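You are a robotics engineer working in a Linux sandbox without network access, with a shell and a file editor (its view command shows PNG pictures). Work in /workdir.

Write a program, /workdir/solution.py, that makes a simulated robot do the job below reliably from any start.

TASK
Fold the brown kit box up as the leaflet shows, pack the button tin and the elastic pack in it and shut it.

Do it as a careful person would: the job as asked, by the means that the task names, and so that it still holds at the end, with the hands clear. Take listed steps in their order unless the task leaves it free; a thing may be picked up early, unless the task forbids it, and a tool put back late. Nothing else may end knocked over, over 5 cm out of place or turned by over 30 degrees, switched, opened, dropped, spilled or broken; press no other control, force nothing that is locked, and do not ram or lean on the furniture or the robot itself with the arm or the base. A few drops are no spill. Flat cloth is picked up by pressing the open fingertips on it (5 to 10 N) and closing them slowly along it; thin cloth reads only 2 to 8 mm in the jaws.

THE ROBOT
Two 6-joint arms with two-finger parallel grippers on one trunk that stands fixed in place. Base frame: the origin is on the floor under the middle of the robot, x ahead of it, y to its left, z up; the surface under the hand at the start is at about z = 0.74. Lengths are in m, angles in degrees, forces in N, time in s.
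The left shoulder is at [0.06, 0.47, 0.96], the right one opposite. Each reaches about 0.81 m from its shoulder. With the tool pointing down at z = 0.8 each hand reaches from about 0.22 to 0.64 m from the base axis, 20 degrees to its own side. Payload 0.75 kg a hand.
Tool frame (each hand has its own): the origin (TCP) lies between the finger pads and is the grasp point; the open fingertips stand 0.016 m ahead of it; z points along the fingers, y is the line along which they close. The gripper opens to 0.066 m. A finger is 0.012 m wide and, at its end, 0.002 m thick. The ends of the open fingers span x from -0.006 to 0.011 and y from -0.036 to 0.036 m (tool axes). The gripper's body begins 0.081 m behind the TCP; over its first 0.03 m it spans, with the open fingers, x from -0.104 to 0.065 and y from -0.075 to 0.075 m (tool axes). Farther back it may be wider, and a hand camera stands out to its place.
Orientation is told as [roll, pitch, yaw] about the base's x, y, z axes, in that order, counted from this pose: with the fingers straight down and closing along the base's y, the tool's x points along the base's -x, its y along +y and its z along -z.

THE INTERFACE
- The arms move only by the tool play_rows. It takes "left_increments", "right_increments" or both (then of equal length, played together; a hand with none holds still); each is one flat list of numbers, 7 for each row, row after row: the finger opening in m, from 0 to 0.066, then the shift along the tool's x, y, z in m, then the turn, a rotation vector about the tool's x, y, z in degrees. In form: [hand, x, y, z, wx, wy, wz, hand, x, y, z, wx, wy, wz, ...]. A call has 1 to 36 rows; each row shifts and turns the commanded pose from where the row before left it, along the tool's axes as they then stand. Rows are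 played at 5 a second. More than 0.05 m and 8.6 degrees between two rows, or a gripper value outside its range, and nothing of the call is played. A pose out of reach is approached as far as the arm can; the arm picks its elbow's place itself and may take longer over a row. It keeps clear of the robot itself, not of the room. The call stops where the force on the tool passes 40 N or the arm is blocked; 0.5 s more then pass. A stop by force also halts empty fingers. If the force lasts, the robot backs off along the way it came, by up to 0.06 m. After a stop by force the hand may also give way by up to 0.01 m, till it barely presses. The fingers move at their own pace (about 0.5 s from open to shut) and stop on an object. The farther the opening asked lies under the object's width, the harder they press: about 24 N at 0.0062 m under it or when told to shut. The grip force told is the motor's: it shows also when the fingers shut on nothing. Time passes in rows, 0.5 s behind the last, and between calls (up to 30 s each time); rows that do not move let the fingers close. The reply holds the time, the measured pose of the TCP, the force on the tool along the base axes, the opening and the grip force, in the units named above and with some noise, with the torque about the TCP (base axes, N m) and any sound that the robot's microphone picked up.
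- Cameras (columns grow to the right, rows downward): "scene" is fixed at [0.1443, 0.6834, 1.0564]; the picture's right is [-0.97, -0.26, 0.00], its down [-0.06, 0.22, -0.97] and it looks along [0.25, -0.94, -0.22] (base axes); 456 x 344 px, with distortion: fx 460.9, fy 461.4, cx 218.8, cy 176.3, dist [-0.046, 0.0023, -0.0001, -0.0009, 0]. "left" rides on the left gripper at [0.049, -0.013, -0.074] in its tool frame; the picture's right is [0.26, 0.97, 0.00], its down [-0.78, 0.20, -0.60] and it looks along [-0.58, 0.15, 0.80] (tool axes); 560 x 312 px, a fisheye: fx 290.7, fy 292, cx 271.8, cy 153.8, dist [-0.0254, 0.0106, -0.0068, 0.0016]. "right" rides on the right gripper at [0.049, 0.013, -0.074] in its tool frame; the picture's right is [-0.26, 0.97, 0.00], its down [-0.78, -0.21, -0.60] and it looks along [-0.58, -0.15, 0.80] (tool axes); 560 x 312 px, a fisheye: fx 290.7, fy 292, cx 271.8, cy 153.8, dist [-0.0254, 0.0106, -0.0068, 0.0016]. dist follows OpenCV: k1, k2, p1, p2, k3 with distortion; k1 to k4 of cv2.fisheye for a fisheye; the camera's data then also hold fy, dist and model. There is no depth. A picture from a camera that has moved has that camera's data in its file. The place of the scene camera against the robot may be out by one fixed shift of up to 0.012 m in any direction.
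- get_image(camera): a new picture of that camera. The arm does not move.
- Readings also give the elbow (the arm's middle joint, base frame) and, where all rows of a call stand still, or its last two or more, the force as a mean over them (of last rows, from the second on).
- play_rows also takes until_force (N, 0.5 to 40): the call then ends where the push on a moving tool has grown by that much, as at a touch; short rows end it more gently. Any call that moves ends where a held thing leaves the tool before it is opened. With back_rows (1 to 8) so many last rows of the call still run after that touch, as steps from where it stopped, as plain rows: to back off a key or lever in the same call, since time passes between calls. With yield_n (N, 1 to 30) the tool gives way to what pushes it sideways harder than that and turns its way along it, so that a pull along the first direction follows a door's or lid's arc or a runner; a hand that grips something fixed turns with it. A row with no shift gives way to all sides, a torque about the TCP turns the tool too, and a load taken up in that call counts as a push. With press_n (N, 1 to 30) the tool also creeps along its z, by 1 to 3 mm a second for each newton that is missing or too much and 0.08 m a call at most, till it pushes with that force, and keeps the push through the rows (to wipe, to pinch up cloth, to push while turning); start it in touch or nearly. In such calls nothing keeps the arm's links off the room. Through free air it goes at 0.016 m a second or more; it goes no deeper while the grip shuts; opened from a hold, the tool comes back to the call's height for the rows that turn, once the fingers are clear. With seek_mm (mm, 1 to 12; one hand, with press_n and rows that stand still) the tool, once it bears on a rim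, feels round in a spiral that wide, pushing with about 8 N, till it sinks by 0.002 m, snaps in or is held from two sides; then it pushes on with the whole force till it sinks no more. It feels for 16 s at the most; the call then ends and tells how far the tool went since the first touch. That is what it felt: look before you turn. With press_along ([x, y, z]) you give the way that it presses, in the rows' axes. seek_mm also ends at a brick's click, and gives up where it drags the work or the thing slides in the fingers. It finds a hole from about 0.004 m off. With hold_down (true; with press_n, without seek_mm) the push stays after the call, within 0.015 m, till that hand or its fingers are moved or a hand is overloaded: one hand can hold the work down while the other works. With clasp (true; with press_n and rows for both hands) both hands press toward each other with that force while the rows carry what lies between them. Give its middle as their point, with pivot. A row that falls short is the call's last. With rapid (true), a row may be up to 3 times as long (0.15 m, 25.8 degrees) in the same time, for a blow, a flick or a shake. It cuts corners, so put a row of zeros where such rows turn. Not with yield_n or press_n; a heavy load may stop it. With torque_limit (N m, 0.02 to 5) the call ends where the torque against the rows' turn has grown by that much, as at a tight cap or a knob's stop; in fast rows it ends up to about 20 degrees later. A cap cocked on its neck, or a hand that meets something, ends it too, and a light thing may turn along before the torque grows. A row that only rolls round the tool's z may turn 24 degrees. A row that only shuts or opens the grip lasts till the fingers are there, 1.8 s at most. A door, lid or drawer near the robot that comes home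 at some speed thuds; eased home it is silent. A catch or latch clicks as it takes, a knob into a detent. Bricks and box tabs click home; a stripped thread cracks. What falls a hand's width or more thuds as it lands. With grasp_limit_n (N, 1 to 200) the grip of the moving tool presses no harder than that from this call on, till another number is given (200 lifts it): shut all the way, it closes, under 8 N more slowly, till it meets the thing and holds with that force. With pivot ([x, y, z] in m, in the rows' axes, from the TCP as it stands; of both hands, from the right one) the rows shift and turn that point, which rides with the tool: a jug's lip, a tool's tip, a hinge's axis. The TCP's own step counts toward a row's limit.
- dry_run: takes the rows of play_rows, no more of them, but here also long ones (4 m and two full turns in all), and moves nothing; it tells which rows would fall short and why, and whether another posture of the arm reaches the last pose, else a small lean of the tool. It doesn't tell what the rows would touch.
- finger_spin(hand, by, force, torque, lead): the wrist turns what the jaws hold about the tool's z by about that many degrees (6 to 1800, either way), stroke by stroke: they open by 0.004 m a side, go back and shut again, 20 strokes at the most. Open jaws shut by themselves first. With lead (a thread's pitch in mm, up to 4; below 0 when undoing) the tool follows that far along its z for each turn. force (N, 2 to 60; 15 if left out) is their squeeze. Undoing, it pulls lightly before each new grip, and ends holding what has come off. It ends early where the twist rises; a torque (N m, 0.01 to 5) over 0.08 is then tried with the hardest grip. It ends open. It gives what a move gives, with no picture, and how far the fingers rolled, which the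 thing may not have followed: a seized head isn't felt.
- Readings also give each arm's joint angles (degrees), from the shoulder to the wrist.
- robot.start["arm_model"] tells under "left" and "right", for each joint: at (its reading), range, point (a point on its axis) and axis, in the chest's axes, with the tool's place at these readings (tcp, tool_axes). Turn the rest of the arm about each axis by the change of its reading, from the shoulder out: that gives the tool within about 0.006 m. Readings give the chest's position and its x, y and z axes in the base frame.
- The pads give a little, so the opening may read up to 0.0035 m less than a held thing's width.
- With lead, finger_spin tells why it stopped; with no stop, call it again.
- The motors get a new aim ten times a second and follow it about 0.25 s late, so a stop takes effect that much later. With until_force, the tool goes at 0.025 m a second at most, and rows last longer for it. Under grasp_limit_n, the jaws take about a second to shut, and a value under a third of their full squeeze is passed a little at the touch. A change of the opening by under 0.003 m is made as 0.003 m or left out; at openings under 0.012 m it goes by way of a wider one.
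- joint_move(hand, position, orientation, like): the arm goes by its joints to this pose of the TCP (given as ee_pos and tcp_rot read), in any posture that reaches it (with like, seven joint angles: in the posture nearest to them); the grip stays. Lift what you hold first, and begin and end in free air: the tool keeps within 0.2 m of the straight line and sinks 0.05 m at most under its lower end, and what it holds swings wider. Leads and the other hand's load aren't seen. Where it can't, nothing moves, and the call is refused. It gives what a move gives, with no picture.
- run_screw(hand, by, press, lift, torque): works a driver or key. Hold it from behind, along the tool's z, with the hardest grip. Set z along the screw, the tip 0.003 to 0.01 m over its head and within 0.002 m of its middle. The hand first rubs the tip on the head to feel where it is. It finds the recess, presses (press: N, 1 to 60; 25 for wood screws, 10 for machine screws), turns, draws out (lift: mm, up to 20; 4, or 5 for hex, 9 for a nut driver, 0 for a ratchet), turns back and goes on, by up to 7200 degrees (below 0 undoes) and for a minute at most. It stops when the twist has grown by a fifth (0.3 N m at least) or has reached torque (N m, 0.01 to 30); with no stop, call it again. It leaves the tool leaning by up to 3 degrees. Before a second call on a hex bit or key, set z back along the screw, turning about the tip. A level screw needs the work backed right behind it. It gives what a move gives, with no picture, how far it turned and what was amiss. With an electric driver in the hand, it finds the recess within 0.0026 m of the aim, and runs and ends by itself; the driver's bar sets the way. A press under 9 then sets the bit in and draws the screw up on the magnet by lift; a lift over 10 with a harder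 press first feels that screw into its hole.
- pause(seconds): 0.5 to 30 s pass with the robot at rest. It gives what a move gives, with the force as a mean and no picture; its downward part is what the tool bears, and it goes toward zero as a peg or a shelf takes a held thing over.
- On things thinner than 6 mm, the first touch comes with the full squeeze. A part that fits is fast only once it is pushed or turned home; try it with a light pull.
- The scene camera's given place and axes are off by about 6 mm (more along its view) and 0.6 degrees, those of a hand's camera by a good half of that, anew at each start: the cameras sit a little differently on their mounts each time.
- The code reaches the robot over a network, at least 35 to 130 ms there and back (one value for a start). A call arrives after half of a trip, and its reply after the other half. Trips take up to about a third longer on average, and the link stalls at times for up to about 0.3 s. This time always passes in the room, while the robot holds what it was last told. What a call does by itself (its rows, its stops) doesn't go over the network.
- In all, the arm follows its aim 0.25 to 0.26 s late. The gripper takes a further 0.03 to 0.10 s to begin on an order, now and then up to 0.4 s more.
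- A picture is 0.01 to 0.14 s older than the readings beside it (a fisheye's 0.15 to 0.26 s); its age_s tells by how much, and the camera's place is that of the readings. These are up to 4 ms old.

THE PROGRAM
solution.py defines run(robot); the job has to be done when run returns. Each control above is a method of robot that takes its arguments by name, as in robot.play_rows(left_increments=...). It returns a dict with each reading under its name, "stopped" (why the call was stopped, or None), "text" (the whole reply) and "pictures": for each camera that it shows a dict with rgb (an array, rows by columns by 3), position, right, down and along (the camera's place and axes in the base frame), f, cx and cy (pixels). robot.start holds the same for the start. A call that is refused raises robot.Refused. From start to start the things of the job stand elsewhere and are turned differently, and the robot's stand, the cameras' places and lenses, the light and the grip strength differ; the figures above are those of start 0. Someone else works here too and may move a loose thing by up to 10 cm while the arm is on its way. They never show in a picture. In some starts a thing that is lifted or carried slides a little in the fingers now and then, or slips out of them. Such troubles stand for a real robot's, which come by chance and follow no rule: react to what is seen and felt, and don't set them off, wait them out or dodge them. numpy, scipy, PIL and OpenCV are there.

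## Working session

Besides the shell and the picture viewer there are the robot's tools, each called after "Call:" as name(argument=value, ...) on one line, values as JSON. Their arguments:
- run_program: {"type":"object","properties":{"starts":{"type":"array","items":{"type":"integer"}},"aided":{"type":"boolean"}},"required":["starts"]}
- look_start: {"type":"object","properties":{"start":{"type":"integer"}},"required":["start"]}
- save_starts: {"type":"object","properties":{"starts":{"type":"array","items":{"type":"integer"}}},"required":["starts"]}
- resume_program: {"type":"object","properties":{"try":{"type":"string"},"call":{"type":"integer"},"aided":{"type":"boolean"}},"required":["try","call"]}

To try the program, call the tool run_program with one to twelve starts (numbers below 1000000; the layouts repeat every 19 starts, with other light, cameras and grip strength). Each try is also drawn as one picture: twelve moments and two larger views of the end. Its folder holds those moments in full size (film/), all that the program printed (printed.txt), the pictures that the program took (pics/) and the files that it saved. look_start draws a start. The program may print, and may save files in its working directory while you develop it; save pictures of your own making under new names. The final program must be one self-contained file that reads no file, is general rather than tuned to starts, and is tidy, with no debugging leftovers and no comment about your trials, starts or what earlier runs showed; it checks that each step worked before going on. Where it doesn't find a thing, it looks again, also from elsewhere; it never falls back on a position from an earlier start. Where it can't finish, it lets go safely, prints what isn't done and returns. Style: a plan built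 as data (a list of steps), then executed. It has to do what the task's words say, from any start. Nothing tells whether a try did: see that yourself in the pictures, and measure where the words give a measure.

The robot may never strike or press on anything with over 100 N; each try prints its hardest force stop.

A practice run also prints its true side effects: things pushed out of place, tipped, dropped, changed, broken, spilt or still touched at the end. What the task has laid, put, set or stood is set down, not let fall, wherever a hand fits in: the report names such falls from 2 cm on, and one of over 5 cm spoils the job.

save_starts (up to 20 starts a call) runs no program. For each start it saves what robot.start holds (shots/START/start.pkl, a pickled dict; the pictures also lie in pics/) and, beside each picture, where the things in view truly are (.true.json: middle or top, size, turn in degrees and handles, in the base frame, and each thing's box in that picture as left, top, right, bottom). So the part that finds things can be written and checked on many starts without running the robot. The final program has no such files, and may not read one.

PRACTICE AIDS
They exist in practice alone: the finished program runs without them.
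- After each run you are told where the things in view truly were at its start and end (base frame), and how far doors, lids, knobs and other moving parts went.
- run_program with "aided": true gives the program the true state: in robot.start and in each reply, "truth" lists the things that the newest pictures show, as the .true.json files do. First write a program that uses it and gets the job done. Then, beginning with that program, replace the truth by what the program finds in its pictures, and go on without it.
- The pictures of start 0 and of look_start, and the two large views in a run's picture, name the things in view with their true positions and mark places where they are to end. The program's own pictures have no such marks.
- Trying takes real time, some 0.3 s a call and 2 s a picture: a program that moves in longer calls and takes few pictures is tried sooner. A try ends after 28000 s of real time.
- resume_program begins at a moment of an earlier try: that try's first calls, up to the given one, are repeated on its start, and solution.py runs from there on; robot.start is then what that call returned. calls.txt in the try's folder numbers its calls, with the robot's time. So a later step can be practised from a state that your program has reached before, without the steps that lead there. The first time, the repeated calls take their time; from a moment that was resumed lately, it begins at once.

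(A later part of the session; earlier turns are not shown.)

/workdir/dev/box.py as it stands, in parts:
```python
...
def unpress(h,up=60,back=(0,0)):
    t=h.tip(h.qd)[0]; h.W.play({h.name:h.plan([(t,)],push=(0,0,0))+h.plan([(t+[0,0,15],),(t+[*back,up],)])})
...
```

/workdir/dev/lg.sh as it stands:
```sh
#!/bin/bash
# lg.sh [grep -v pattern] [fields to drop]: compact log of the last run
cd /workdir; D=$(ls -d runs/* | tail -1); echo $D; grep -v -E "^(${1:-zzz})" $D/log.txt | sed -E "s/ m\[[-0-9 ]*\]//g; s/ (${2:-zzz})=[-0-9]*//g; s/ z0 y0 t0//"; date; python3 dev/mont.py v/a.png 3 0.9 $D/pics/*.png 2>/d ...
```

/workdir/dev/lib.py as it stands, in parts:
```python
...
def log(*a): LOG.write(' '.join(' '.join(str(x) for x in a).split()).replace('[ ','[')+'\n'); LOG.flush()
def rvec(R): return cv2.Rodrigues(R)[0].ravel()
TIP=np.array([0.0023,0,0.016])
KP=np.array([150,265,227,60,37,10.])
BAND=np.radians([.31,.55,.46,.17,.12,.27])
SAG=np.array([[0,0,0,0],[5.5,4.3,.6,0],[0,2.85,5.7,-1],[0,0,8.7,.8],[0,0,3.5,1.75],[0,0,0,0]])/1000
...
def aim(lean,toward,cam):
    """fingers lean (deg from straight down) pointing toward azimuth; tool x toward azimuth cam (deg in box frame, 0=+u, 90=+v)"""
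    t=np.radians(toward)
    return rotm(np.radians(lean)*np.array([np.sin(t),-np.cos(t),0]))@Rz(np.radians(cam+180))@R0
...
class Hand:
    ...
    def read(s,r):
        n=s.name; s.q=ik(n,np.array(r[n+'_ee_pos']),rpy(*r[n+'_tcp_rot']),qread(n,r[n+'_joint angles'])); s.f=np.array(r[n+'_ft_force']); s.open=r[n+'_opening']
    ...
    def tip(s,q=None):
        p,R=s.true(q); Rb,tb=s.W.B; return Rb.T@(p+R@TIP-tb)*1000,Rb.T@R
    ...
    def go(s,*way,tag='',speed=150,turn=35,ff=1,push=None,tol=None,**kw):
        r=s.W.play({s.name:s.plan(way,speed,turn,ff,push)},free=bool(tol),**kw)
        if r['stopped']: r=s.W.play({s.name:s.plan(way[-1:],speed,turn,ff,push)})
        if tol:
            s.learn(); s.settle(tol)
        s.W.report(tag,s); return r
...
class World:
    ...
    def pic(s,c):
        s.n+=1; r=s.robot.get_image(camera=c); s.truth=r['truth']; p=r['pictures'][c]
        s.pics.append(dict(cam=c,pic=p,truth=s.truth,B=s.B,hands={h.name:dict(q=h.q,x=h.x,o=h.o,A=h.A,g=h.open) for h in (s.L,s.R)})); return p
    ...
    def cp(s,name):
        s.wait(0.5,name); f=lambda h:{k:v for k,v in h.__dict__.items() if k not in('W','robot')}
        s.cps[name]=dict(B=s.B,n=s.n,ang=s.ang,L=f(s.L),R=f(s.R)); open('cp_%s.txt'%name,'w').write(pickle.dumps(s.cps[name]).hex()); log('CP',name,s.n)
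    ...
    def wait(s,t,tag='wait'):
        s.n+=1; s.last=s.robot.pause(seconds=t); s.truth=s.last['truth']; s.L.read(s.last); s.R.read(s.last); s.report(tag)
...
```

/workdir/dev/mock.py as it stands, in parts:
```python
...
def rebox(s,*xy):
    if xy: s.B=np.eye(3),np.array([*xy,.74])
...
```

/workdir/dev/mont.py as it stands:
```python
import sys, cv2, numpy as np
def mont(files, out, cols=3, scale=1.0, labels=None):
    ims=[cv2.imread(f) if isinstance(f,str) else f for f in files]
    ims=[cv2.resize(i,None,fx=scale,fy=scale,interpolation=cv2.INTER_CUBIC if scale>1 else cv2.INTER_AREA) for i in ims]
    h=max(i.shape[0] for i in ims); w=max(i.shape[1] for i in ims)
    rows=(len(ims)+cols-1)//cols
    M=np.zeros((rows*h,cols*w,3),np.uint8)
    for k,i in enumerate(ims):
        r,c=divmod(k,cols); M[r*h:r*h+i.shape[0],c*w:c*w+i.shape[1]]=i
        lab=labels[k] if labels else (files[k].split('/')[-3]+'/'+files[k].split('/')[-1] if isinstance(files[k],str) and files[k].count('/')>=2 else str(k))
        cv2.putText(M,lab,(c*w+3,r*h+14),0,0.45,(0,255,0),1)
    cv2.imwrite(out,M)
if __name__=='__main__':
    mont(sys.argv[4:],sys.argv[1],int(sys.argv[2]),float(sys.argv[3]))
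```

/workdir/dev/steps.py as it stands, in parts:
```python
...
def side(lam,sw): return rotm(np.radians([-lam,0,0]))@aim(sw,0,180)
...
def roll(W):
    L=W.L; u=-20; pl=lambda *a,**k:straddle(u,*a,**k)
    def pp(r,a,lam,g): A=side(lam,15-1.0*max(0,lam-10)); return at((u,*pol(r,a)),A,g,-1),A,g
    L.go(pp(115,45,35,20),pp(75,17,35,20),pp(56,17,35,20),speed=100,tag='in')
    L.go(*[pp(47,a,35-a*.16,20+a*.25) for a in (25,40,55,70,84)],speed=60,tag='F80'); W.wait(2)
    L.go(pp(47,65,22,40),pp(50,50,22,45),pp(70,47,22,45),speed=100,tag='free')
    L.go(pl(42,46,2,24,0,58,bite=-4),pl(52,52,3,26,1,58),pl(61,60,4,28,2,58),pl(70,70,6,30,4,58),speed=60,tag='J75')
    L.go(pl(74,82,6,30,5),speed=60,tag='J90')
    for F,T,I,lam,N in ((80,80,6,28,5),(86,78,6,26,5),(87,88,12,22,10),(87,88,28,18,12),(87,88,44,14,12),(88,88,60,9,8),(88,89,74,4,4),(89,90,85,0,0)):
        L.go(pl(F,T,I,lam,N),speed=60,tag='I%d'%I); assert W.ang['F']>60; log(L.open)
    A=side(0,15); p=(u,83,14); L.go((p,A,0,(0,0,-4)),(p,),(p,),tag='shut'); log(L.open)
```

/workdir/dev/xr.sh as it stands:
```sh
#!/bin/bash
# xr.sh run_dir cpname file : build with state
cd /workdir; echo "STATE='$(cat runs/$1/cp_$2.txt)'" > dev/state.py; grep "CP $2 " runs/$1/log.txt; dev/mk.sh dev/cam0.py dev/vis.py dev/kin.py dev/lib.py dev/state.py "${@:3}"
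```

```bash
cd /workdir; python3 - <<'E'
s=open('dev/steps.py').read()
a=s.index("    for F,T,I,lam,N in ((80,80")
s=s[:a]+'''    for F,T,I,lam,N in ((80,80,6,28,5),(86,78,6,26,5),(87,88,12,22,7),(87,88,30,17,6),(88,88,50,10,4)):
        L.go(pl(F,T,I,lam,N),speed=60,tag='I%d'%I); assert W.ang['F']>60; log(L.open)
    A=side(0,15); c=lambda g:((u,88.5-g/2,19),A,g,(0,0,0))
    L.go(c(26),c(20),tag='g20'); L.go(c(15),c(11),tag='g11'); L.go((*c(9)[:2],0),c(9)[:1],c(9)[:1],tag='shut'); log(L.open)
'''
open('dev/steps.py','w').write(s)
E
cat > dev/e17.py <<'E'
def run(robot):
    W=World(robot); L,R=W.L,W.R; R.go(R.tip(R.qd),push=(0,0,-11),tag='hold'); u=-20; roll(W); W.cp('pinched'); A=side(0,15); p=(u,84,19)
    L.go((p,A,0,(0,0,-15)),(p,),(p,),tag='down'); log(L.open)
    t,A=L.tip(); L.go((t,A,26,(0,0,0)),(t,),(t,),tag='open'); L.go((t+[0,0,60],),speed=60,tag='up'); W.pic('scene')
E
dev/xr.sh 048_start6 lifted dev/box.py dev/steps.py dev/e17.py; python3 dev/mock.py
```

```text
CP lifted 197
hold r q4>33 D<0.318 low24 1s q5<61; in ; F80 ; free ; J75 ; J90 ; I6 ; I6 ; I12 ; I30 ; I50 ; g20 l q4>66 D<0.586 low98 1s q5<75; g11 l q4>72 D<0.581 low102 0s q5<74; shut l q4>72 D<0.578 low102 1s q5<74; down l q4>72 D<0.578 low102 1s q5<74; open l q4>72 D<0.578 low102 1s q5<74; up l q4>73 D<0.583 low114 2s q5<74; mock ok
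```

Call:
resume_program(try="048_start6", call=197, aided=true)

```text
start 6: the program ran to its end; ended at 321 s after 27 calls; force stops 1, the hardest at 40 N; side effects: kit box is still touched; kit box inner is still touched; picture: runs/051_start6/film.png
truly, at the start (base frame, m): brown kit box middle [0.377, -0.12, 0.741], turned 161.0 degrees; button tin middle [0.428, 0.218, 0.755], turned 29.0 degrees; brown kit box inside top [0.377, -0.122, 0.743], turned 161.0 degrees; elastic pack middle [0.393, 0.294, 0.755], turned 20.0 degrees; notions tray middle [0.411, 0.256, 0.746], turned 25.0 degrees; brown kit box right side middle [0.262, -0.082, 0.741], turned to 0.0 degrees (shut 90.0, open 0.0); brown kit box front wall middle [0.412, -0.015, 0.741], turned to -0.0 degrees (shut 90.0, open 0.0); brown kit box right front ear middle [0.298, 0.025, 0.741], turned to -0.0 degrees (shut 90.0, open 0.0); brown kit box wall top middle [0.421, 0.011, 0.741], turned to -0.0 degrees (shut 90.0, open 0.0); brown kit box back wall middle [0.342, -0.226, 0.741], turned to -0.0 degrees (shut 90.0, open 0.0); brown kit box inner wall middle [0.43, 0.037, 0.741], turned to -0.0 degrees (shut 90.0, open 0.0); brown kit box right back ear middle [0.227, -0.187, 0.741], turned to 0.0 degrees (shut 90.0, open 0.0); brown kit box left side middle [0.492, -0.159, 0.741], turned to 0.0 degrees (shut 90.0, open 0.0); brown kit box left front ear middle [0.528, -0.052, 0.741], turned to -0.0 degrees (shut 90.0, open 0.0); brown kit box left back ear middle [0.457, -0.264, 0.741], turned to 0.0 degrees (shut 90.0, open 0.0); brown kit box lid middle [0.308, -0.326, 0.741], turned to -0.0 degrees (shut 90.0, open 0.0)
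truly, at the end (base frame, m): brown kit box middle [0.35, -0.146, 0.741], turned -178.0 degrees; button tin middle [0.428, 0.218, 0.755], turned 29.0 degrees; brown kit box inside top [0.35, -0.148, 0.743], turned -178.0 degrees; elastic pack middle [0.393, 0.294, 0.755], turned 20.0 degrees; brown kit box wall top middle [0.347, -0.064, 0.792], turned to 69.4 degrees (shut 90.0, open 0.0); brown kit box inner wall middle [0.348, -0.091, 0.796], turned to 13.0 degrees (shut 90.0, open 0.0); brown kit box front wall middle [0.347, -0.06, 0.766], turned to 91.0 degrees (shut 90.0, open 0.0); brown kit box right front ear middle [0.277, -0.071, 0.768], turned to 100.5 degrees (shut 90.0, open 0.0); brown kit box right back ear middle [0.281, -0.237, 0.768], turned to 79.4 degrees (shut 90.0, open 0.0); brown kit box right side middle [0.251, -0.149, 0.766], turned to 85.4 degrees (shut 90.0, open 0.0); brown kit box back wall middle [0.353, -0.257, 0.741], turned to 0.1 degrees (shut 90.0, open 0.0); brown kit box left front ear middle [0.417, -0.066, 0.768], turned to 100.7 degrees (shut 90.0, open 0.0); brown kit box left back ear middle [0.424, -0.231, 0.768], turned to 81.7 degrees (shut 90.0, open 0.0); brown kit box left side middle [0.448, -0.143, 0.766], turned to 85.4 degrees (shut 90.0, open 0.0); brown kit box lid middle [0.357, -0.363, 0.741], turned to -0.0 degrees (shut 90.0, open 0.0); brown kit box right lid wing middle [0.246, -0.37, 0.742], turned to 0.5 degrees (shut 90.0, open 0.0)
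truly, parts that move: brown kit box right side turns from 90 (shut) to 0 (open) degrees: 0 at the start, 0 to 85.4 on the way, 85.4 at the end; brown kit box front wall turns from 90 (shut) to 0 (open) degrees: -0 at the start, -0 to 91.3 on the way, 91 at the end; brown kit box right front ear turns from 90 (shut) to 0 (open) degrees: -0 at the start, -0 to 100.5 on the way, 100.5 at the end; brown kit box wall top turns from 90 (shut) to 0 (open) degrees: -0 at the start, -0 to 71 on the way, 69.4 at the end; brown kit box back wall turns from 90 (shut) to 0 (open) degrees: -0 at the start, -0 to 0.1 on the way, 0.1 at the end; brown kit box inner wall turns from 90 (shut) to 0 (open) degrees: -0 at the start, -0 to 18.5 on the way, 13 at the end; brown kit box right back ear turns from 90 (shut) to 0 (open) degrees: 0 at the start, 0 to 79.5 on the way, 79.4 at the end; brown kit box left side turns from 90 (shut) to 0 (open) degrees: 0 at the start, 0 to 85.4 on the way, 85.4 at the end
```

```bash
cd /workdir; dev/lg.sh 'a0|off|e45|out' 'beL|beR'
```

```text
runs/051_start6
hold r[-20 -17 2] e[1 4 0] f[-7 -8 23] box 0 0 F=24 I=1 T=52 feL=84 feR=81 sL=85 sR=84 wL=1
in l[-20 146 12] e[0 -2 0] f[-6 7 3] box 0 0 F=24 I=1 T=52 feL=84 feR=81 sL=85 sR=84 wL=1
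F80 l[-17 114 37] e[3 4 -3] f[-6 13 1] box 0 0 F=83 I=1 T=52 feL=89 feR=88 sL=85 sR=83 wL=1
wait box 0 0 F=84 I=1 T=52 feL=89 feR=88 sL=85 sR=83 wL=1
free l[-20 153 41] e[0 -2 -4] f[5 -10 -5] box 0 0 F=44 I=1 T=52 feL=84 feR=81 sL=85 sR=83 wL=1
J75 l[-20 93 57] e[0 -2 -2] f[-5 10 2] box 0 0 F=70 I=4 T=71 feL=87 feR=86 sL=85 sR=83 wL=1
J90 l[-20 78 56] e[0 -2 4] f[-5 11 10] box 0 0 F=78 I=4 T=69 feL=88 feR=88 sL=85 sR=83 wL=1
I6 l[-20 71 57] e[0 -4 6] f[-5 12 10] box 0 0 F=87 I=3 T=63 feL=90 feR=93 sL=85 sR=83 wL=1
0.0454
I6 l[-20 65 57] e[0 -4 8] f[-6 12 12] box 0 0 F=91 I=3 T=61 feL=95 feR=98 sL=85 sR=83 wL=1
0.0479
I12 l[-20 65 55] e[0 -3 16] f[-7 15 23] box 0 0 F=91 I=6 T=63 feL=106 feR=100 sL=85 sR=84 wL=1
0.0456
I30 l[-19 66 53] e[1 -4 23] f[-9 19 25] box 1 -0 F=91 I=11 T=63 feL=105 feR=100 sL=85 sR=84 wL=1
0.0424
I50 l[-19 68 51] e[1 -4 28] f[-9 19 24] box 1 -0 F=91 I=18 T=65 feL=102 feR=100 sL=85 sR=85 wL=1
0.0353
STOP stopped in row 1 (left hand): the force on the tool passed its limit a
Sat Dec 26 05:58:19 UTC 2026
```

```bash
cd /workdir; python3 - <<'E'
s=open('dev/steps.py').read()
a=s.index("    L.go(pl(74,82,6,30,5)"); b=s.index("    A=side(0,15); c=lambda")
s=s[:a]+'''    L.go(pl(73,82,8,26,5,58),pl(73,94,14,24,8,58),speed=60,tag='seat'); W.wait(2)
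    L.go(pl(76,86,8,24,5,58),pl(82,80,6,24,5,58),pl(88,78,6,24,5,58),speed=60,tag='F88')
    for F,T,I,lam,N in ((89,88,12,22,7),(89,90,30,17,7),(89,90,50,10,4)):
        L.go(pl(F,T,I,lam,N,gap=5),speed=60,tag='I%d'%I); assert W.ang['F']>60; log(L.open)
'''+s[b:]
open('dev/steps.py','w').write(s)
E
dev/xr.sh 048_start6 lifted dev/box.py dev/steps.py dev/e17.py; python3 dev/mock.py
```

```text
CP lifted 197
hold r q4>33 D<0.318 low24 1s q5<61; in ; F80 ; free ; J75 ; seat ; F88 ; I12 ; I30 ; I50 ; g20 l q4>65 D<0.586 low97 1s q5<75; g11 l q4>72 D<0.581 low102 0s q5<74; shut l q4>72 D<0.578 low102 1s q5<74; down l q4>72 D<0.578 low102 1s q5<74; open l q4>72 D<0.578 low102 1s q5<74; up l q4>73 D<0.583 low114 2s q5<74; mock ok
```

Call:
resume_program(try="048_start6", call=197, aided=true)

```text
start 6: the program ran to its end; ended at 332 s after 38 calls; force stops 0; side effects: kit box is still touched; picture: runs/052_start6/film.png
truly, at the start (base frame, m): brown kit box middle [0.377, -0.12, 0.741], turned 161.0 degrees; button tin middle [0.428, 0.218, 0.755], turned 29.0 degrees; brown kit box inside top [0.377, -0.122, 0.743], turned 161.0 degrees; elastic pack middle [0.393, 0.294, 0.755], turned 20.0 degrees; notions tray middle [0.411, 0.256, 0.746], turned 25.0 degrees; brown kit box right side middle [0.262, -0.082, 0.741], turned to 0.0 degrees (shut 90.0, open 0.0); brown kit box front wall middle [0.412, -0.015, 0.741], turned to -0.0 degrees (shut 90.0, open 0.0); brown kit box right front ear middle [0.298, 0.025, 0.741], turned to -0.0 degrees (shut 90.0, open 0.0); brown kit box wall top middle [0.421, 0.011, 0.741], turned to -0.0 degrees (shut 90.0, open 0.0); brown kit box back wall middle [0.342, -0.226, 0.741], turned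 to -0.0 degrees (shut 90.0, open 0.0); brown kit box inner wall middle [0.43, 0.037, 0.741], turned to -0.0 degrees (shut 90.0, open 0.0); brown kit box right back ear middle [0.227, -0.187, 0.741], turned to 0.0 degrees (shut 90.0, open 0.0); brown kit box left side middle [0.492, -0.159, 0.741], turned to 0.0 degrees (shut 90.0, open 0.0); brown kit box left front ear middle [0.528, -0.052, 0.741], turned to -0.0 degrees (shut 90.0, open 0.0); brown kit box left back ear middle [0.457, -0.264, 0.741], turned to 0.0 degrees (shut 90.0, open 0.0); brown kit box lid middle [0.308, -0.326, 0.741], turned to -0.0 degrees (shut 90.0, open 0.0)
truly, at the end (base frame, m): brown kit box middle [0.349, -0.143, 0.741], turned -178.0 degrees; button tin middle [0.428, 0.218, 0.755], turned 29.0 degrees; brown kit box inside top [0.349, -0.145, 0.743], turned -178.0 degrees; elastic pack middle [0.393, 0.294, 0.755], turned 20.0 degrees; brown kit box inner wall middle [0.345, -0.048, 0.799], turned to 40.3 degrees (shut 90.0, open 0.0); brown kit box wall top middle [0.344, -0.027, 0.783], turned to 56.0 degrees (shut 90.0, open 0.0); brown kit box right front ear middle [0.278, -0.061, 0.766], turned to 87.5 degrees (shut 90.0, open 0.0); brown kit box right back ear middle [0.283, -0.234, 0.766], turned to 79.4 degrees (shut 90.0, open 0.0); brown kit box right side middle [0.252, -0.147, 0.766], turned to 90.3 degrees (shut 90.0, open 0.0); brown kit box front wall middle [0.345, -0.041, 0.761], turned to 50.4 degrees (shut 90.0, open 0.0); brown kit box back wall middle [0.353, -0.254, 0.741], turned to 0.1 degrees (shut 90.0, open 0.0); brown kit box left back ear middle [0.421, -0.228, 0.766], turned to 81.7 degrees (shut 90.0, open 0.0); brown kit box left side middle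 [0.445, -0.14, 0.766], turned to 90.4 degrees (shut 90.0, open 0.0); brown kit box left front ear middle [0.413, -0.056, 0.766], turned to 87.6 degrees (shut 90.0, open 0.0); brown kit box lid middle [0.357, -0.36, 0.742], turned to -0.1 degrees (shut 90.0, open 0.0); brown kit box right lid wing middle [0.246, -0.368, 0.742], turned to 0.5 degrees (shut 90.0, open 0.0)
truly, parts that move: brown kit box right side turns from 90 (shut) to 0 (open) degrees: 0 at the start, 0 to 90.3 on the way, 90.3 at the end; brown kit box front wall turns from 90 (shut) to 0 (open) degrees: -0 at the start, -0 to 88.8 on the way, 50.4 at the end; brown kit box right front ear turns from 90 (shut) to 0 (open) degrees: -0 at the start, -0 to 90.2 on the way, 87.5 at the end; brown kit box wall top turns from 90 (shut) to 0 (open) degrees: -0 at the start, -0 to 96.8 on the way, 56 at the end; brown kit box back wall turns from 90 (shut) to 0 (open) degrees: -0 at the start, -0 to 0.1 on the way, 0.1 at the end; brown kit box inner wall turns from 90 (shut) to 0 (open) degrees: -0 at the start, -0 to 74.7 on the way, 40.3 at the end; brown kit box right back ear turns from 90 (shut) to 0 (open) degrees: 0 at the start, 0 to 79.5 on the way, 79.4 at the end; brown kit box left side turns from 90 (shut) to 0 (open) degrees: 0 at the start, 0 to 90.4 on the way, 90.4 at the end
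```

```bash
cd /workdir; dev/lg.sh 'a0|off|e45|out' 'beL|beR|wL'
```

```text
runs/052_start6
hold r[-20 -17 2] e[1 4 0] f[-7 -8 23] box 0 0 F=24 I=1 T=52 feL=84 feR=81 sL=85 sR=84
in l[-20 146 12] e[0 -2 0] f[-6 7 3] box 0 0 F=24 I=1 T=52 feL=84 feR=81 sL=85 sR=84
F80 l[-17 114 37] e[3 4 -3] f[-6 13 1] box 0 0 F=83 I=1 T=52 feL=89 feR=88 sL=85 sR=83
wait box 0 0 F=84 I=1 T=52 feL=89 feR=88 sL=85 sR=83
free l[-20 153 41] e[0 -2 -3] f[6 -10 -5] box 0 0 F=44 I=1 T=52 feL=84 feR=81 sL=85 sR=83
J75 l[-20 94 56] e[0 -1 -3] f[-5 10 3] box 0 0 F=69 I=4 T=72 feL=87 feR=86 sL=85 sR=83
seat l[-19 86 37] e[1 1 -1] f[-3 7 9] box 0 0 F=69 I=10 T=97 feL=88 feR=88 sL=90 sR=90
wait box 0 0 F=69 I=10 T=97 feL=88 feR=88 sL=90 sR=90
F88 l[-20 76 40] e[0 3 -6] f[-5 12 3] box 0 1 F=79 I=6 T=90 feL=89 feR=89 sL=90 sR=90
I12 l[-19 73 35] e[1 4 -1] f[-3 9 10] box 0 1 F=77 I=14 T=93 feL=90 feR=90 sL=90 sR=90
0.0525
I30 l[-19 72 30] e[1 1 3] f[-4 8 10] box 0 1 F=79 I=42 T=76 feL=90 feR=90 sL=90 sR=90
0.047
STOP stopped in row 4 (left hand): the held thing left the tool; the comman
I50 l[-20 81 17] e[0 6 -4] f[8 -15 -3] box 1 1 F=87 I=67 T=80 feL=90 feR=90 sL=90 sR=90
0.038
g20 l[-21 80 22] e[-1 2 3] f[0 -2 -2] box 1 2 F=89 I=64 T=95 feL=90 feR=90 sL=90 sR=90
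g11 l[-21 81 22] e[-1 -2 3] f[3 -11 0] box 1 2 F=89 I=70 T=91 feL=90 feR=90 sL=90 sR=90
shut l[-21 81 22] e[-1 -3 3] f[8 -20 0] box 1 2 F=89 I=72 T=90 feL=90 feR=90 sL=90 sR=90
0.0168
pinched box 1 2 F=89 I=73 T=89 feL=90 feR=90 sL=90 sR=90
CP pinched 228
down l[-21 82 22] e[-1 -2 3] f[4 -12 10] box 1 2 F=89 I=75 T=88 feL=90 feR=90 sL=90 sR=90
0.0164
open l[-23 81 20] e[-2 0 -2] f[4 -12 -2] box 1 2 F=88 I=67 T=89 feL=90 feR=90 sL=90 sR=90
up l[-25 84 76] e[-4 2 -6] f[0 0 -5] box 1 2 F=50 I=40 T=56 feL=88 feR=88 sL=90 sR=90
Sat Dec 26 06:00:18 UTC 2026
```

```bash
cd /workdir
cat > dev/e17.py <<'E'
def run(robot):
    W=World(robot); L,R=W.L,W.R; u=-20; W.rebox(); A=side(0,15); c=lambda g,w:((u,88-g/2,w),A,g)
    L.go(c(26,20),c(34,17),tag='open'); L.go(c(34,12),c(30,7),push=(0,0,-6),tag='down')
    for g in (24,18,13): L.go(c(g,6),c(g,6),tag='g%d'%g); log(L.open)
    L.go((*c(9,6)[:2],0),c(9,6)[:1],c(9,6)[:1],tag='shut'); log(L.open); W.cp('pinched')
    t,A=L.tip(); L.go((t,A,22,(0,0,0)),(t,),(t,),tag='open'); L.go((t+[0,0,70],),speed=60,tag='up'); W.pic('scene')
E
dev/xr.sh 052_start6 pinched dev/box.py dev/steps.py dev/e17.py; python3 dev/mock.py
```

```text
CP pinched 228
open l q4>75 D<0.590 low100 0s q5<74; down l q4>74 D<0.590 low90 1s q5<74; g24 l q4>73 D<0.585 low89 0s q5<74; g18 l q4>72 D<0.583 low89 0s q5<74; g13 l q4>72 D<0.580 low89 0s q5<74; shut l q4>71 D<0.578 low89 1s q5<74; open l q4>71 D<0.578 low89 1s q5<74; up l q4>72 D<0.583 low101 2s q5<74; mock ok
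```

Call:
resume_program(try="052_start6", call=228, aided=true)

```text
start 6: the program ran to its end; ended at 340 s after 14 calls; force stops 0; side effects: kit box is still touched; picture: runs/053_start6/film.png
truly, at the start (base frame, m): brown kit box middle [0.377, -0.12, 0.741], turned 161.0 degrees; button tin middle [0.428, 0.218, 0.755], turned 29.0 degrees; brown kit box inside top [0.377, -0.122, 0.743], turned 161.0 degrees; elastic pack middle [0.393, 0.294, 0.755], turned 20.0 degrees; notions tray middle [0.411, 0.256, 0.746], turned 25.0 degrees; brown kit box right side middle [0.262, -0.082, 0.741], turned to 0.0 degrees (shut 90.0, open 0.0); brown kit box front wall middle [0.412, -0.015, 0.741], turned to -0.0 degrees (shut 90.0, open 0.0); brown kit box right front ear middle [0.298, 0.025, 0.741], turned to -0.0 degrees (shut 90.0, open 0.0); brown kit box wall top middle [0.421, 0.011, 0.741], turned to -0.0 degrees (shut 90.0, open 0.0); brown kit box back wall middle [0.342, -0.226, 0.741], turned to -0.0 degrees (shut 90.0, open 0.0); brown kit box inner wall middle [0.43, 0.037, 0.741], turned to -0.0 degrees (shut 90.0, open 0.0); brown kit box right back ear middle [0.227, -0.187, 0.741], turned to 0.0 degrees (shut 90.0, open 0.0); brown kit box left side middle [0.492, -0.159, 0.741], turned to 0.0 degrees (shut 90.0, open 0.0); brown kit box left front ear middle [0.528, -0.052, 0.741], turned to -0.0 degrees (shut 90.0, open 0.0); brown kit box left back ear middle [0.457, -0.264, 0.741], turned to 0.0 degrees (shut 90.0, open 0.0); brown kit box lid middle [0.308, -0.326, 0.741], turned to -0.0 degrees (shut 90.0, open 0.0)
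truly, at the end (base frame, m): brown kit box middle [0.349, -0.143, 0.741], turned -178.0 degrees; button tin middle [0.428, 0.218, 0.755], turned 29.0 degrees; brown kit box inside top [0.349, -0.145, 0.743], turned -178.0 degrees; elastic pack middle [0.393, 0.294, 0.755], turned 20.0 degrees; brown kit box wall top middle [0.346, -0.06, 0.792], turned to 69.6 degrees (shut 90.0, open 0.0); brown kit box inner wall middle [0.346, -0.064, 0.769], turned to 108.6 degrees (shut 90.0, open 0.0); brown kit box front wall middle [0.346, -0.057, 0.766], turned to 89.8 degrees (shut 90.0, open 0.0); brown kit box right front ear middle [0.279, -0.063, 0.766], turned to 89.6 degrees (shut 90.0, open 0.0); brown kit box right back ear middle [0.283, -0.234, 0.766], turned to 79.4 degrees (shut 90.0, open 0.0); brown kit box right side middle [0.253, -0.147, 0.766], turned to 90.3 degrees (shut 90.0, open 0.0); brown kit box back wall middle [0.353, -0.255, 0.741], turned to 0.1 degrees (shut 90.0, open 0.0); brown kit box left back ear middle [0.421, -0.228, 0.766], turned to 81.7 degrees (shut 90.0, open 0.0); brown kit box left front ear middle [0.413, -0.057, 0.766], turned to 89.6 degrees (shut 90.0, open 0.0); brown kit box left side middle [0.445, -0.14, 0.766], turned to 90.4 degrees (shut 90.0, open 0.0); brown kit box lid middle [0.357, -0.36, 0.742], turned to -0.1 degrees (shut 90.0, open 0.0); brown kit box right lid wing middle [0.246, -0.368, 0.742], turned to 0.5 degrees (shut 90.0, open 0.0)
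truly, parts that move: brown kit box right side turns from 90 (shut) to 0 (open) degrees: 0 at the start, 0 to 90.3 on the way, 90.3 at the end; brown kit box front wall turns from 90 (shut) to 0 (open) degrees: -0 at the start, -0 to 90 on the way, 89.8 at the end; brown kit box right front ear turns from 90 (shut) to 0 (open) degrees: -0 at the start, -0 to 90.2 on the way, 89.6 at the end; brown kit box wall top turns from 90 (shut) to 0 (open) degrees: -0 at the start, -0 to 96.8 on the way, 69.6 at the end; brown kit box back wall turns from 90 (shut) to 0 (open) degrees: -0 at the start, -0 to 0.1 on the way, 0.1 at the end; brown kit box inner wall turns from 90 (shut) to 0 (open) degrees: -0 at the start, -0 to 109.9 on the way, 108.6 at the end; brown kit box right back ear turns from 90 (shut) to 0 (open) degrees: 0 at the start, 0 to 79.5 on the way, 79.4 at the end; brown kit box left side turns from 90 (shut) to 0 (open) degrees: 0 at the start, 0 to 90.4 on the way, 90.4 at the end
```

```bash
cd /workdir; dev/lg.sh 'a0|off|e45|out' 'beL|beR|wL'
```

```text
runs/053_start6
open l[-20 72 20] e[0 1 3] f[-8 18 4] box 0 0 F=88 I=56 T=85 feL=90 feR=90 sL=90 sR=90
down l[-21 75 9] e[-1 2 2] f[-2 3 3] box 0 0 F=89 I=60 T=94 feL=90 feR=90 sL=90 sR=90
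g24 l[-21 76 7] e[-1 0 1] f[5 -16 2] box 0 0 F=89 I=64 T=96 feL=90 feR=90 sL=90 sR=90
0.0246
g18 l[-21 78 7] e[-1 -1 1] f[7 -19 2] box 0 0 F=89 I=82 T=84 feL=90 feR=90 sL=90 sR=90
0.0197
g13 l[-21 80 8] e[-1 -1 2] f[7 -18 2] box 0 0 F=89 I=100 T=72 feL=90 feR=90 sL=90 sR=90
0.0145
shut l[-21 83 7] e[-1 -1 1] f[6 -17 3] box 0 0 F=90 I=110 T=70 feL=90 feR=90 sL=90 sR=90
0.0082
pinched box 0 0 F=90 I=110 T=70 feL=90 feR=90 sL=90 sR=90
CP pinched 237
open l[-21 86 5] e[0 3 -3] f[6 -13 -3] box 0 0 F=90 I=109 T=70 feL=90 feR=90 sL=90 sR=90
up l[-21 84 73] e[0 1 -4] f[3 -8 -4] box 0 0 F=90 I=109 T=70 feL=90 feR=90 sL=90 sR=90
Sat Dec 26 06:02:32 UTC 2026
```

```bash
cd /workdir; tail -15 runs/053_start6/calls.txt | cut -c1-220; grep -il click runs/*/calls.txt runs/*/printed.txt | head; ls runs/053_start6/pics
```

```text
228 326.9 s pause
229 327.8 s play_rows
230 327.9 s dry_run
231 329.9 s play_rows
232 330.9 s play_rows
233 332.4 s play_rows
234 333.8 s play_rows
235 333.9 s dry_run
236 335.0 s play_rows
237 336.1 s pause
238 336.1 s dry_run
239 337.3 s play_rows
240 337.3 s dry_run
241 339.7 s play_rows
242 339.7 s get_image
284_scene.json
284_scene.png
```

View /workdir/v/a.png

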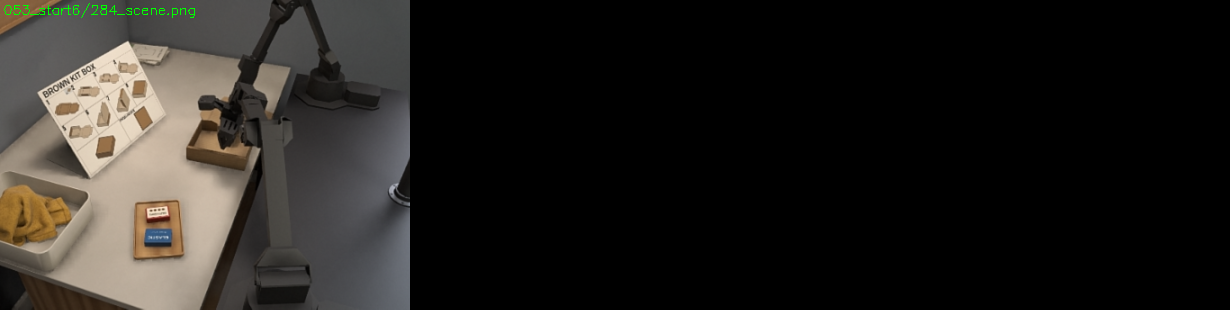

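```bash
cd /workdir
python3 - <<'E'
s=open('dev/lib.py').read()
s=s.replace("            if r['stopped']:\n                log('STOP'","            for l in r['text'].split('\\n'):\n                if any(k in l for k in('click','thud','sound','heard','microph')): log('HEARD',l[:150])\n            if r['stopped']:\n                log('STOP'")
open('dev/lib.py','w').write(s)
E
cat > dev/e17.py <<'E'
def run(robot):
    W=World(robot); L,R=W.L,W.R; u=-20; W.rebox()
    t,A=L.tip(); L.go((t,A,22,(0,0,0)),(t,),(t,),tag='open'); L.go((t+[0,0,75],),speed=60,tag='up')
    A=aim(15,-60,90); L.go(((u,82,75),A,0),tol=1.5,tag='over'); L.go(((u,82,55),),speed=40,tag='touch')
    for f in (8,16,24,30): L.go(((u,82,53),),push=(0,0,-f),tag='p%d'%f)
    log(W.last['text'][-600:])
    L.go(((u,82,53),),push=(0,0,0)); L.go(((u,90,110),),tag='off'); W.pic('left'); W.cp('front')
E
dev/xr.sh 053_start6 pinched dev/box.py dev/steps.py dev/e17.py; python3 dev/mock.py
```

```text
CP pinched 237
open l q4>70 D<0.577 low90 1s q5<75; up l q4>72 D<0.582 low101 2s q5<74; over l q4>60 D<0.580 low151 3s q5<65; touch ; p8 ; p16 ; p24 ; p30 ; off ; mock ok
```

Call:
resume_program(try="053_start6", call=237, aided=true)

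```text
start 6: the program ran to its end; ended at 356 s after 23 calls; force stops 0; side effects: kit box is still touched; picture: runs/054_start6/film.png
truly, at the start (base frame, m): brown kit box middle [0.377, -0.12, 0.741], turned 161.0 degrees; button tin middle [0.428, 0.218, 0.755], turned 29.0 degrees; brown kit box inside top [0.377, -0.122, 0.743], turned 161.0 degrees; elastic pack middle [0.393, 0.294, 0.755], turned 20.0 degrees; notions tray middle [0.411, 0.256, 0.746], turned 25.0 degrees; brown kit box right side middle [0.262, -0.082, 0.741], turned to 0.0 degrees (shut 90.0, open 0.0); brown kit box front wall middle [0.412, -0.015, 0.741], turned to -0.0 degrees (shut 90.0, open 0.0); brown kit box right front ear middle [0.298, 0.025, 0.741], turned to -0.0 degrees (shut 90.0, open 0.0); brown kit box wall top middle [0.421, 0.011, 0.741], turned to -0.0 degrees (shut 90.0, open 0.0); brown kit box back wall middle [0.342, -0.226, 0.741], turned to -0.0 degrees (shut 90.0, open 0.0); brown kit box inner wall middle [0.43, 0.037, 0.741], turned to -0.0 degrees (shut 90.0, open 0.0); brown kit box right back ear middle [0.227, -0.187, 0.741], turned to 0.0 degrees (shut 90.0, open 0.0); brown kit box left side middle [0.492, -0.159, 0.741], turned to 0.0 degrees (shut 90.0, open 0.0); brown kit box left front ear middle [0.528, -0.052, 0.741], turned to -0.0 degrees (shut 90.0, open 0.0); brown kit box left back ear middle [0.457, -0.264, 0.741], turned to 0.0 degrees (shut 90.0, open 0.0); brown kit box lid middle [0.308, -0.326, 0.741], turned to -0.0 degrees (shut 90.0, open 0.0)
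truly, at the end (base frame, m): brown kit box middle [0.349, -0.143, 0.741], turned -178.0 degrees; button tin middle [0.428, 0.218, 0.755], turned 29.0 degrees; brown kit box inside top [0.349, -0.145, 0.743], turned -178.0 degrees; elastic pack middle [0.393, 0.294, 0.755], turned 20.0 degrees; brown kit box wall top middle [0.346, -0.06, 0.792], turned to 69.8 degrees (shut 90.0, open 0.0); brown kit box right back ear middle [0.283, -0.234, 0.766], turned to 79.4 degrees (shut 90.0, open 0.0); brown kit box right side middle [0.253, -0.147, 0.766], turned to 90.3 degrees (shut 90.0, open 0.0); brown kit box back wall middle [0.353, -0.255, 0.741], turned to 0.1 degrees (shut 90.0, open 0.0); brown kit box inner wall middle [0.346, -0.064, 0.769], turned to 107.8 degrees (shut 90.0, open 0.0); brown kit box front wall middle [0.346, -0.057, 0.766], turned to 89.7 degrees (shut 90.0, open 0.0); brown kit box left back ear middle [0.421, -0.228, 0.766], turned to 81.6 degrees (shut 90.0, open 0.0); brown kit box right front ear middle [0.279, -0.063, 0.766], turned to 89.6 degrees (shut 90.0, open 0.0); brown kit box left side middle [0.445, -0.14, 0.766], turned to 90.4 degrees (shut 90.0, open 0.0); brown kit box lid middle [0.357, -0.36, 0.742], turned to -0.1 degrees (shut 90.0, open 0.0); brown kit box right lid wing middle [0.247, -0.368, 0.742], turned to 0.5 degrees (shut 90.0, open 0.0); brown kit box left lid wing middle [0.468, -0.359, 0.742], turned to 0.9 degrees (shut 90.0, open 0.0)
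truly, parts that move: brown kit box right side turns from 90 (shut) to 0 (open) degrees: 0 at the start, 0 to 90.3 on the way, 90.3 at the end; brown kit box front wall turns from 90 (shut) to 0 (open) degrees: -0 at the start, -0 to 90 on the way, 89.7 at the end; brown kit box right front ear turns from 90 (shut) to 0 (open) degrees: -0 at the start, -0 to 89.6 on the way, 89.6 at the end; brown kit box wall top turns from 90 (shut) to 0 (open) degrees: -0 at the start, -0 to 95.5 on the way, 69.8 at the end; brown kit box back wall turns from 90 (shut) to 0 (open) degrees: -0 at the start, -0 to 0.1 on the way, 0.1 at the end; brown kit box inner wall turns from 90 (shut) to 0 (open) degrees: -0 at the start, -0 to 109.9 on the way, 107.8 at the end; brown kit box right back ear turns from 90 (shut) to 0 (open) degrees: 0 at the start, 0 to 79.4 on the way, 79.4 at the end; brown kit box left side turns from 90 (shut) to 0 (open) degrees: 0 at the start, 0 to 90.4 on the way, 90.4 at the end
```

```bash
cd /workdir; dev/lg.sh 'a0|e45|out' 'beL|beR|wL'
```

```text
runs/054_start6
open l[-21 86 4] e[0 3 -3] f[5 -14 -3] box 0 0 F=90 I=109 T=70 feR=90 sL=90 sR=90
up l[-21 83 82] e[0 0 -1] f[9 -19 -2] box 0 0 F=90 I=109 T=70 feR=90 sL=90 sR=90
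over l[-20 82 75] e[0 0 0] f[0 -1 -5] box 0 0 F=90 I=108 T=70 feR=90 sL=90 sR=90
touch l[-20 83 58] e[0 1 3] f[-2 5 2] box 0 0 F=90 I=108 T=70 feR=90 sL=90 sR=90
p8 l[-22 87 48] e[-2 5 -5] f[-4 6 5] box 0 0 F=90 I=108 T=70 feR=90 sL=90 sR=90
p16 l[-22 88 47] e[-2 6 -6] f[-3 5 13] box 0 0 F=90 I=108 T=70 feR=90 sL=90 sR=90
p24 l[-22 88 47] e[-2 6 -6] f[1 -2 20] box 0 0 F=90 I=108 T=70 feR=90 sL=90 sR=90
p30 l[-21 88 47] e[-1 6 -6] f[8 -15 28] box 0 0 F=90 I=108 T=70 feR=90 sL=90 sR=90
: 0.0 left_gripper_force: 24.7 left_joint angles: [63.0, 49.0, 0.0, 62.4, -1.2, 57.9, -23.8] left_elbow: [0.181, 0.2341, 1.1121] right_ee_pos: [0.3447, -0.1767, 0.7592] right_tcp_rot: [40.6, -3.4, -2.8] right_ft_force: [-1.6, -0.1, 13.3] right_moment: [0.24, 0.18, 0.04] right_opening: 0.0 right_gripper_force: 25.5 right_joint angles: [31.3, 30.3, 0.0, 127.7, 99.7, 31.4, -60.6] right_elbow: [0.233, -0.364, 1.1889] left joints allow a turn about the tool's z of: [150.0, -200.0] chest position: [-0.0005, 0.0001, 0.9599] chest axes: [[1.0, 0.0, 0.0004], [0.0, 1.0, -0.0001], [-0.0004, 0.0001, 1.0]]
off l[-20 91 108] e[0 1 -2] f[1 -4 -4] box 0 0 F=90 I=108 T=70 feR=90 sL=90 sR=90
front box 0 0 F=90 I=108 T=70 feR=90 sL=90 sR=90
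CP front 260
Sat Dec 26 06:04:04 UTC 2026
```

```bash
cd /workdir; cat > dev/e17.py <<'E'
def run(robot):
    W=World(robot); L,R=W.L,W.R; u=-20; W.rebox(); A=side(0,15); c=lambda g,w:((u,88-g/2,w),A,g)
    L.go(c(26,20),c(34,17),tag='open'); L.go(c(34,12),c(30,7),push=(0,0,-6),tag='down')
    for g in (24,18,13): L.go(c(g,6),c(g,6),tag='g%d'%g); log(L.open,[k for k in W.last if 'left' not in k and 'right' not in k],W.last['text'][-120:])
    L.go((*c(9,6)[:2],0),c(9,6)[:1],c(9,6)[:1],tag='shut'); log(L.open,W.last['text'][-120:])
    t,A=L.tip(); L.go((t,A,22,(0,0,0)),(t,),(t,),tag='open'); L.go((t+[0,0,75],),speed=60,tag='up')
    A=aim(8,0,90); L.go(((u,80,75),A,0),tol=1.5,tag='over')
    for w in (60,56,53,50): L.go(((u,80,w),),speed=40,tag='w%d'%w)
    for f in (8,16,24,30): L.go(((u,80,50),),push=(0,0,-f),tag='p%d'%f)
    W.pic('scene'); L.go(((u,80,53),),push=(0,0,0)); L.go(((u,90,110),),tag='off')
    unpress(R,60); R.go(((-50,10,40),aim(30,90,-90),60),tag='see'); W.pic('right'); R.go(((-50,-10,70),aim(20,90,-90),60),tag='see'); W.pic('right'); W.cp('front')
E
dev/xr.sh 052_start6 pinched dev/box.py dev/steps.py dev/e17.py; python3 dev/mock.py
```

```text
CP pinched 228
open l q4>75 D<0.590 low100 0s q5<74; down l q4>74 D<0.590 low90 1s q5<74; g24 l q4>73 D<0.585 low89 0s q5<74; g18 l q4>72 D<0.583 low89 0s q5<74; g13 l q4>72 D<0.580 low89 0s q5<74; shut l q4>71 D<0.578 low89 1s q5<74; open l q4>71 D<0.578 low89 1s q5<74; up l q4>72 D<0.583 low100 2s q5<74; over l q4>80 D<0.597 low159 3s q5<65; w60 l q4>85 D<0.596 low151 1s q5<22; w56 l q4>84 D<0.595 low147 0s q5<22; w53 l q4>84 D<0.595 low144 0s q5<22; w50 l q4>83 D<0.594 low141 0s q5<22; p8 l q4>83 D<0.594 low141 1s q5<22; p16 l q4>83 D<0.594 low141 1s q5<22; p24 l q4>83 D<0.594 low141 1s q5<22; p30 l q4>83 D<0.594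 low141 1s q5<22; off l q4>84 D<0.595 low144 2s q5<23; see r q4>26 D<0.333 low24 5s q5<104; see ; mock ok
```

Call:
resume_program(try="052_start6", call=228, aided=true)

```text
start 6: the program ran to its end; ended at 369 s after 47 calls; force stops 0; side effects: none; picture: runs/055_start6/film.png
truly, at the start (base frame, m): brown kit box middle [0.377, -0.12, 0.741], turned 161.0 degrees; button tin middle [0.428, 0.218, 0.755], turned 29.0 degrees; brown kit box inside top [0.377, -0.122, 0.743], turned 161.0 degrees; elastic pack middle [0.393, 0.294, 0.755], turned 20.0 degrees; notions tray middle [0.411, 0.256, 0.746], turned 25.0 degrees; brown kit box right side middle [0.262, -0.082, 0.741], turned to 0.0 degrees (shut 90.0, open 0.0); brown kit box front wall middle [0.412, -0.015, 0.741], turned to -0.0 degrees (shut 90.0, open 0.0); brown kit box right front ear middle [0.298, 0.025, 0.741], turned to -0.0 degrees (shut 90.0, open 0.0); brown kit box wall top middle [0.421, 0.011, 0.741], turned to -0.0 degrees (shut 90.0, open 0.0); brown kit box back wall middle [0.342, -0.226, 0.741], turned to -0.0 degrees (shut 90.0, open 0.0); brown kit box inner wall middle [0.43, 0.037, 0.741], turned to -0.0 degrees (shut 90.0, open 0.0); brown kit box right back ear middle [0.227, -0.187, 0.741], turned to 0.0 degrees (shut 90.0, open 0.0); brown kit box left side middle [0.492, -0.159, 0.741], turned to 0.0 degrees (shut 90.0, open 0.0); brown kit box left front ear middle [0.528, -0.052, 0.741], turned to -0.0 degrees (shut 90.0, open 0.0); brown kit box left back ear middle [0.457, -0.264, 0.741], turned to 0.0 degrees (shut 90.0, open 0.0); brown kit box lid middle [0.308, -0.326, 0.741], turned to -0.0 degrees (shut 90.0, open 0.0)
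truly, at the end (base frame, m): brown kit box middle [0.349, -0.143, 0.741], turned -178.0 degrees; button tin middle [0.428, 0.218, 0.755], turned 29.0 degrees; brown kit box inside top [0.349, -0.145, 0.743], turned -178.0 degrees; elastic pack middle [0.393, 0.294, 0.755], turned 20.0 degrees; brown kit box right side middle [0.253, -0.147, 0.766], turned to 90.3 degrees (shut 90.0, open 0.0); brown kit box wall top middle [0.346, -0.06, 0.792], turned to 69.9 degrees (shut 90.0, open 0.0); brown kit box right back ear middle [0.283, -0.234, 0.766], turned to 79.4 degrees (shut 90.0, open 0.0); brown kit box inner wall middle [0.346, -0.064, 0.769], turned to 107.6 degrees (shut 90.0, open 0.0); brown kit box front wall middle [0.346, -0.057, 0.766], turned to 89.7 degrees (shut 90.0, open 0.0); brown kit box right front ear middle [0.279, -0.063, 0.766], turned to 89.6 degrees (shut 90.0, open 0.0); brown kit box back wall middle [0.353, -0.255, 0.742], turned to 0.1 degrees (shut 90.0, open 0.0); brown kit box left back ear middle [0.421, -0.228, 0.766], turned to 81.6 degrees (shut 90.0, open 0.0); brown kit box left side middle [0.445, -0.14, 0.766], turned to 90.4 degrees (shut 90.0, open 0.0); brown kit box lid middle [0.357, -0.36, 0.742], turned to -0.1 degrees (shut 90.0, open 0.0); brown kit box right lid wing middle [0.247, -0.368, 0.742], turned to 0.5 degrees (shut 90.0, open 0.0); brown kit box left lid wing middle [0.468, -0.359, 0.742], turned to 0.9 degrees (shut 90.0, open 0.0)
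truly, parts that move: brown kit box right side turns from 90 (shut) to 0 (open) degrees: 0 at the start, 0 to 90.3 on the way, 90.3 at the end; brown kit box front wall turns from 90 (shut) to 0 (open) degrees: -0 at the start, -0 to 90 on the way, 89.7 at the end; brown kit box right front ear turns from 90 (shut) to 0 (open) degrees: -0 at the start, -0 to 89.6 on the way, 89.6 at the end; brown kit box wall top turns from 90 (shut) to 0 (open) degrees: -0 at the start, -0 to 95.3 on the way, 69.9 at the end; brown kit box back wall turns from 90 (shut) to 0 (open) degrees: -0 at the start, -0 to 0.1 on the way, 0.1 at the end; brown kit box inner wall turns from 90 (shut) to 0 (open) degrees: -0 at the start, -0 to 109.9 on the way, 107.6 at the end; brown kit box right back ear turns from 90 (shut) to 0 (open) degrees: 0 at the start, 0 to 79.4 on the way, 79.4 at the end; brown kit box left side turns from 90 (shut) to 0 (open) degrees: 0 at the start, 0 to 90.4 on the way, 90.4 at the end
```

```bash
cd /workdir; dev/lg.sh 'a0|e45|out' 'beL|beR|wL|feL|feR|sL|sR'; python3 dev/mont.py v/a.png 2 1.2 $(ls -d runs/* | tail -1)/pics/*right.png
```

```text
runs/055_start6
open l[-20 72 20] e[0 1 3] f[-8 18 4] box 0 0 F=88 I=56 T=85
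down l[-20 76 7] e[0 3 0] f[3 -7 2] box 0 0 F=89 I=61 T=95
g24 l[-20 76 7] e[0 0 1] f[7 -18 3] box 0 0 F=89 I=64 T=95
0.0246 ['stopped', 'text', 'clock', 'chest position', 'chest axes', 'truth', 'pictures'] 0, -100.0] chest position: [-0.0003, 0.0, 0.9599] chest axes: [[1.0, 0.0, 0.0002], [0.0, 1.0, 0.0], [-0.0002, 0.0, 1.0]]
g18 l[-20 78 7] e[0 -1 1] f[8 -19 2] box 0 0 F=89 I=80 T=84
0.0199 ['stopped', 'text', 'clock', 'chest position', 'chest axes', 'truth', 'pictures'] 0, -100.0] chest position: [-0.0003, 0.0, 0.9599] chest axes: [[1.0, 0.0, 0.0002], [0.0, 1.0, 0.0], [-0.0002, 0.0, 1.0]]
g13 l[-20 80 8] e[0 -1 2] f[8 -18 2] box 0 0 F=89 I=97 T=74
0.0149 ['stopped', 'text', 'clock', 'chest position', 'chest axes', 'truth', 'pictures'] 0, -100.0] chest position: [-0.0003, 0.0, 0.9599] chest axes: [[1.0, 0.0, 0.0002], [0.0, 1.0, 0.0], [-0.0002, 0.0, 1.0]]
shut l[-20 83 8] e[0 -1 2] f[7 -17 2] box 0 0 F=90 I=110 T=70
0.0084 0, -100.0] chest position: [-0.0003, 0.0, 0.9599] chest axes: [[1.0, 0.0, 0.0003], [0.0, 1.0, 0.0], [-0.0003, 0.0, 1.0]]
open l[-21 86 5] e[-1 3 -3] f[5 -12 -3] box 0 0 F=90 I=109 T=70
up l[-20 85 79] e[0 2 -4] f[0 3 -4] box 0 0 F=90 I=109 T=70
over l[-21 80 76] e[-1 0 1] f[-2 3 -5] box 0 0 F=90 I=108 T=70
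w60 l[-20 80 64] e[0 0 4] f[2 -3 4] box 0 0 F=90 I=108 T=70
w56 l[-20 80 60] e[0 0 4] f[1 -3 3] box 0 0 F=90 I=108 T=70
w53 l[-19 80 58] e[1 0 5] f[0 -3 3] box 0 0 F=90 I=108 T=70
w50 l[-20 80 54] e[0 0 4] f[0 -2 4] box 0 0 F=90 I=108 T=70
p8 l[-20 82 49] e[0 2 -1] f[-6 10 8] box 0 0 F=90 I=108 T=70
p16 l[-20 82 49] e[0 2 -1] f[-3 5 17] box 0 0 F=90 I=108 T=70
p24 l[-20 82 49] e[0 2 -1] f[-3 6 24] box 0 0 F=90 I=108 T=70
p30 l[-20 82 49] e[0 2 -1] f[6 -13 32] box 0 0 F=90 I=108 T=70
off l[-21 93 105] e[-1 3 -5] f[8 -19 -1] box 0 0 F=90 I=108 T=70
see r[-51 8 37] e[-1 -2 -3] f[-4 -5 3] box 0 0 F=90 I=108 T=70
see r[-52 -17 63] e[-2 -7 -7] f[1 -2 -10] box 0 0 F=90 I=108 T=70
front box 0 0 F=90 I=108 T=70
CP front 275
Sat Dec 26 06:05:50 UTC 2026
```

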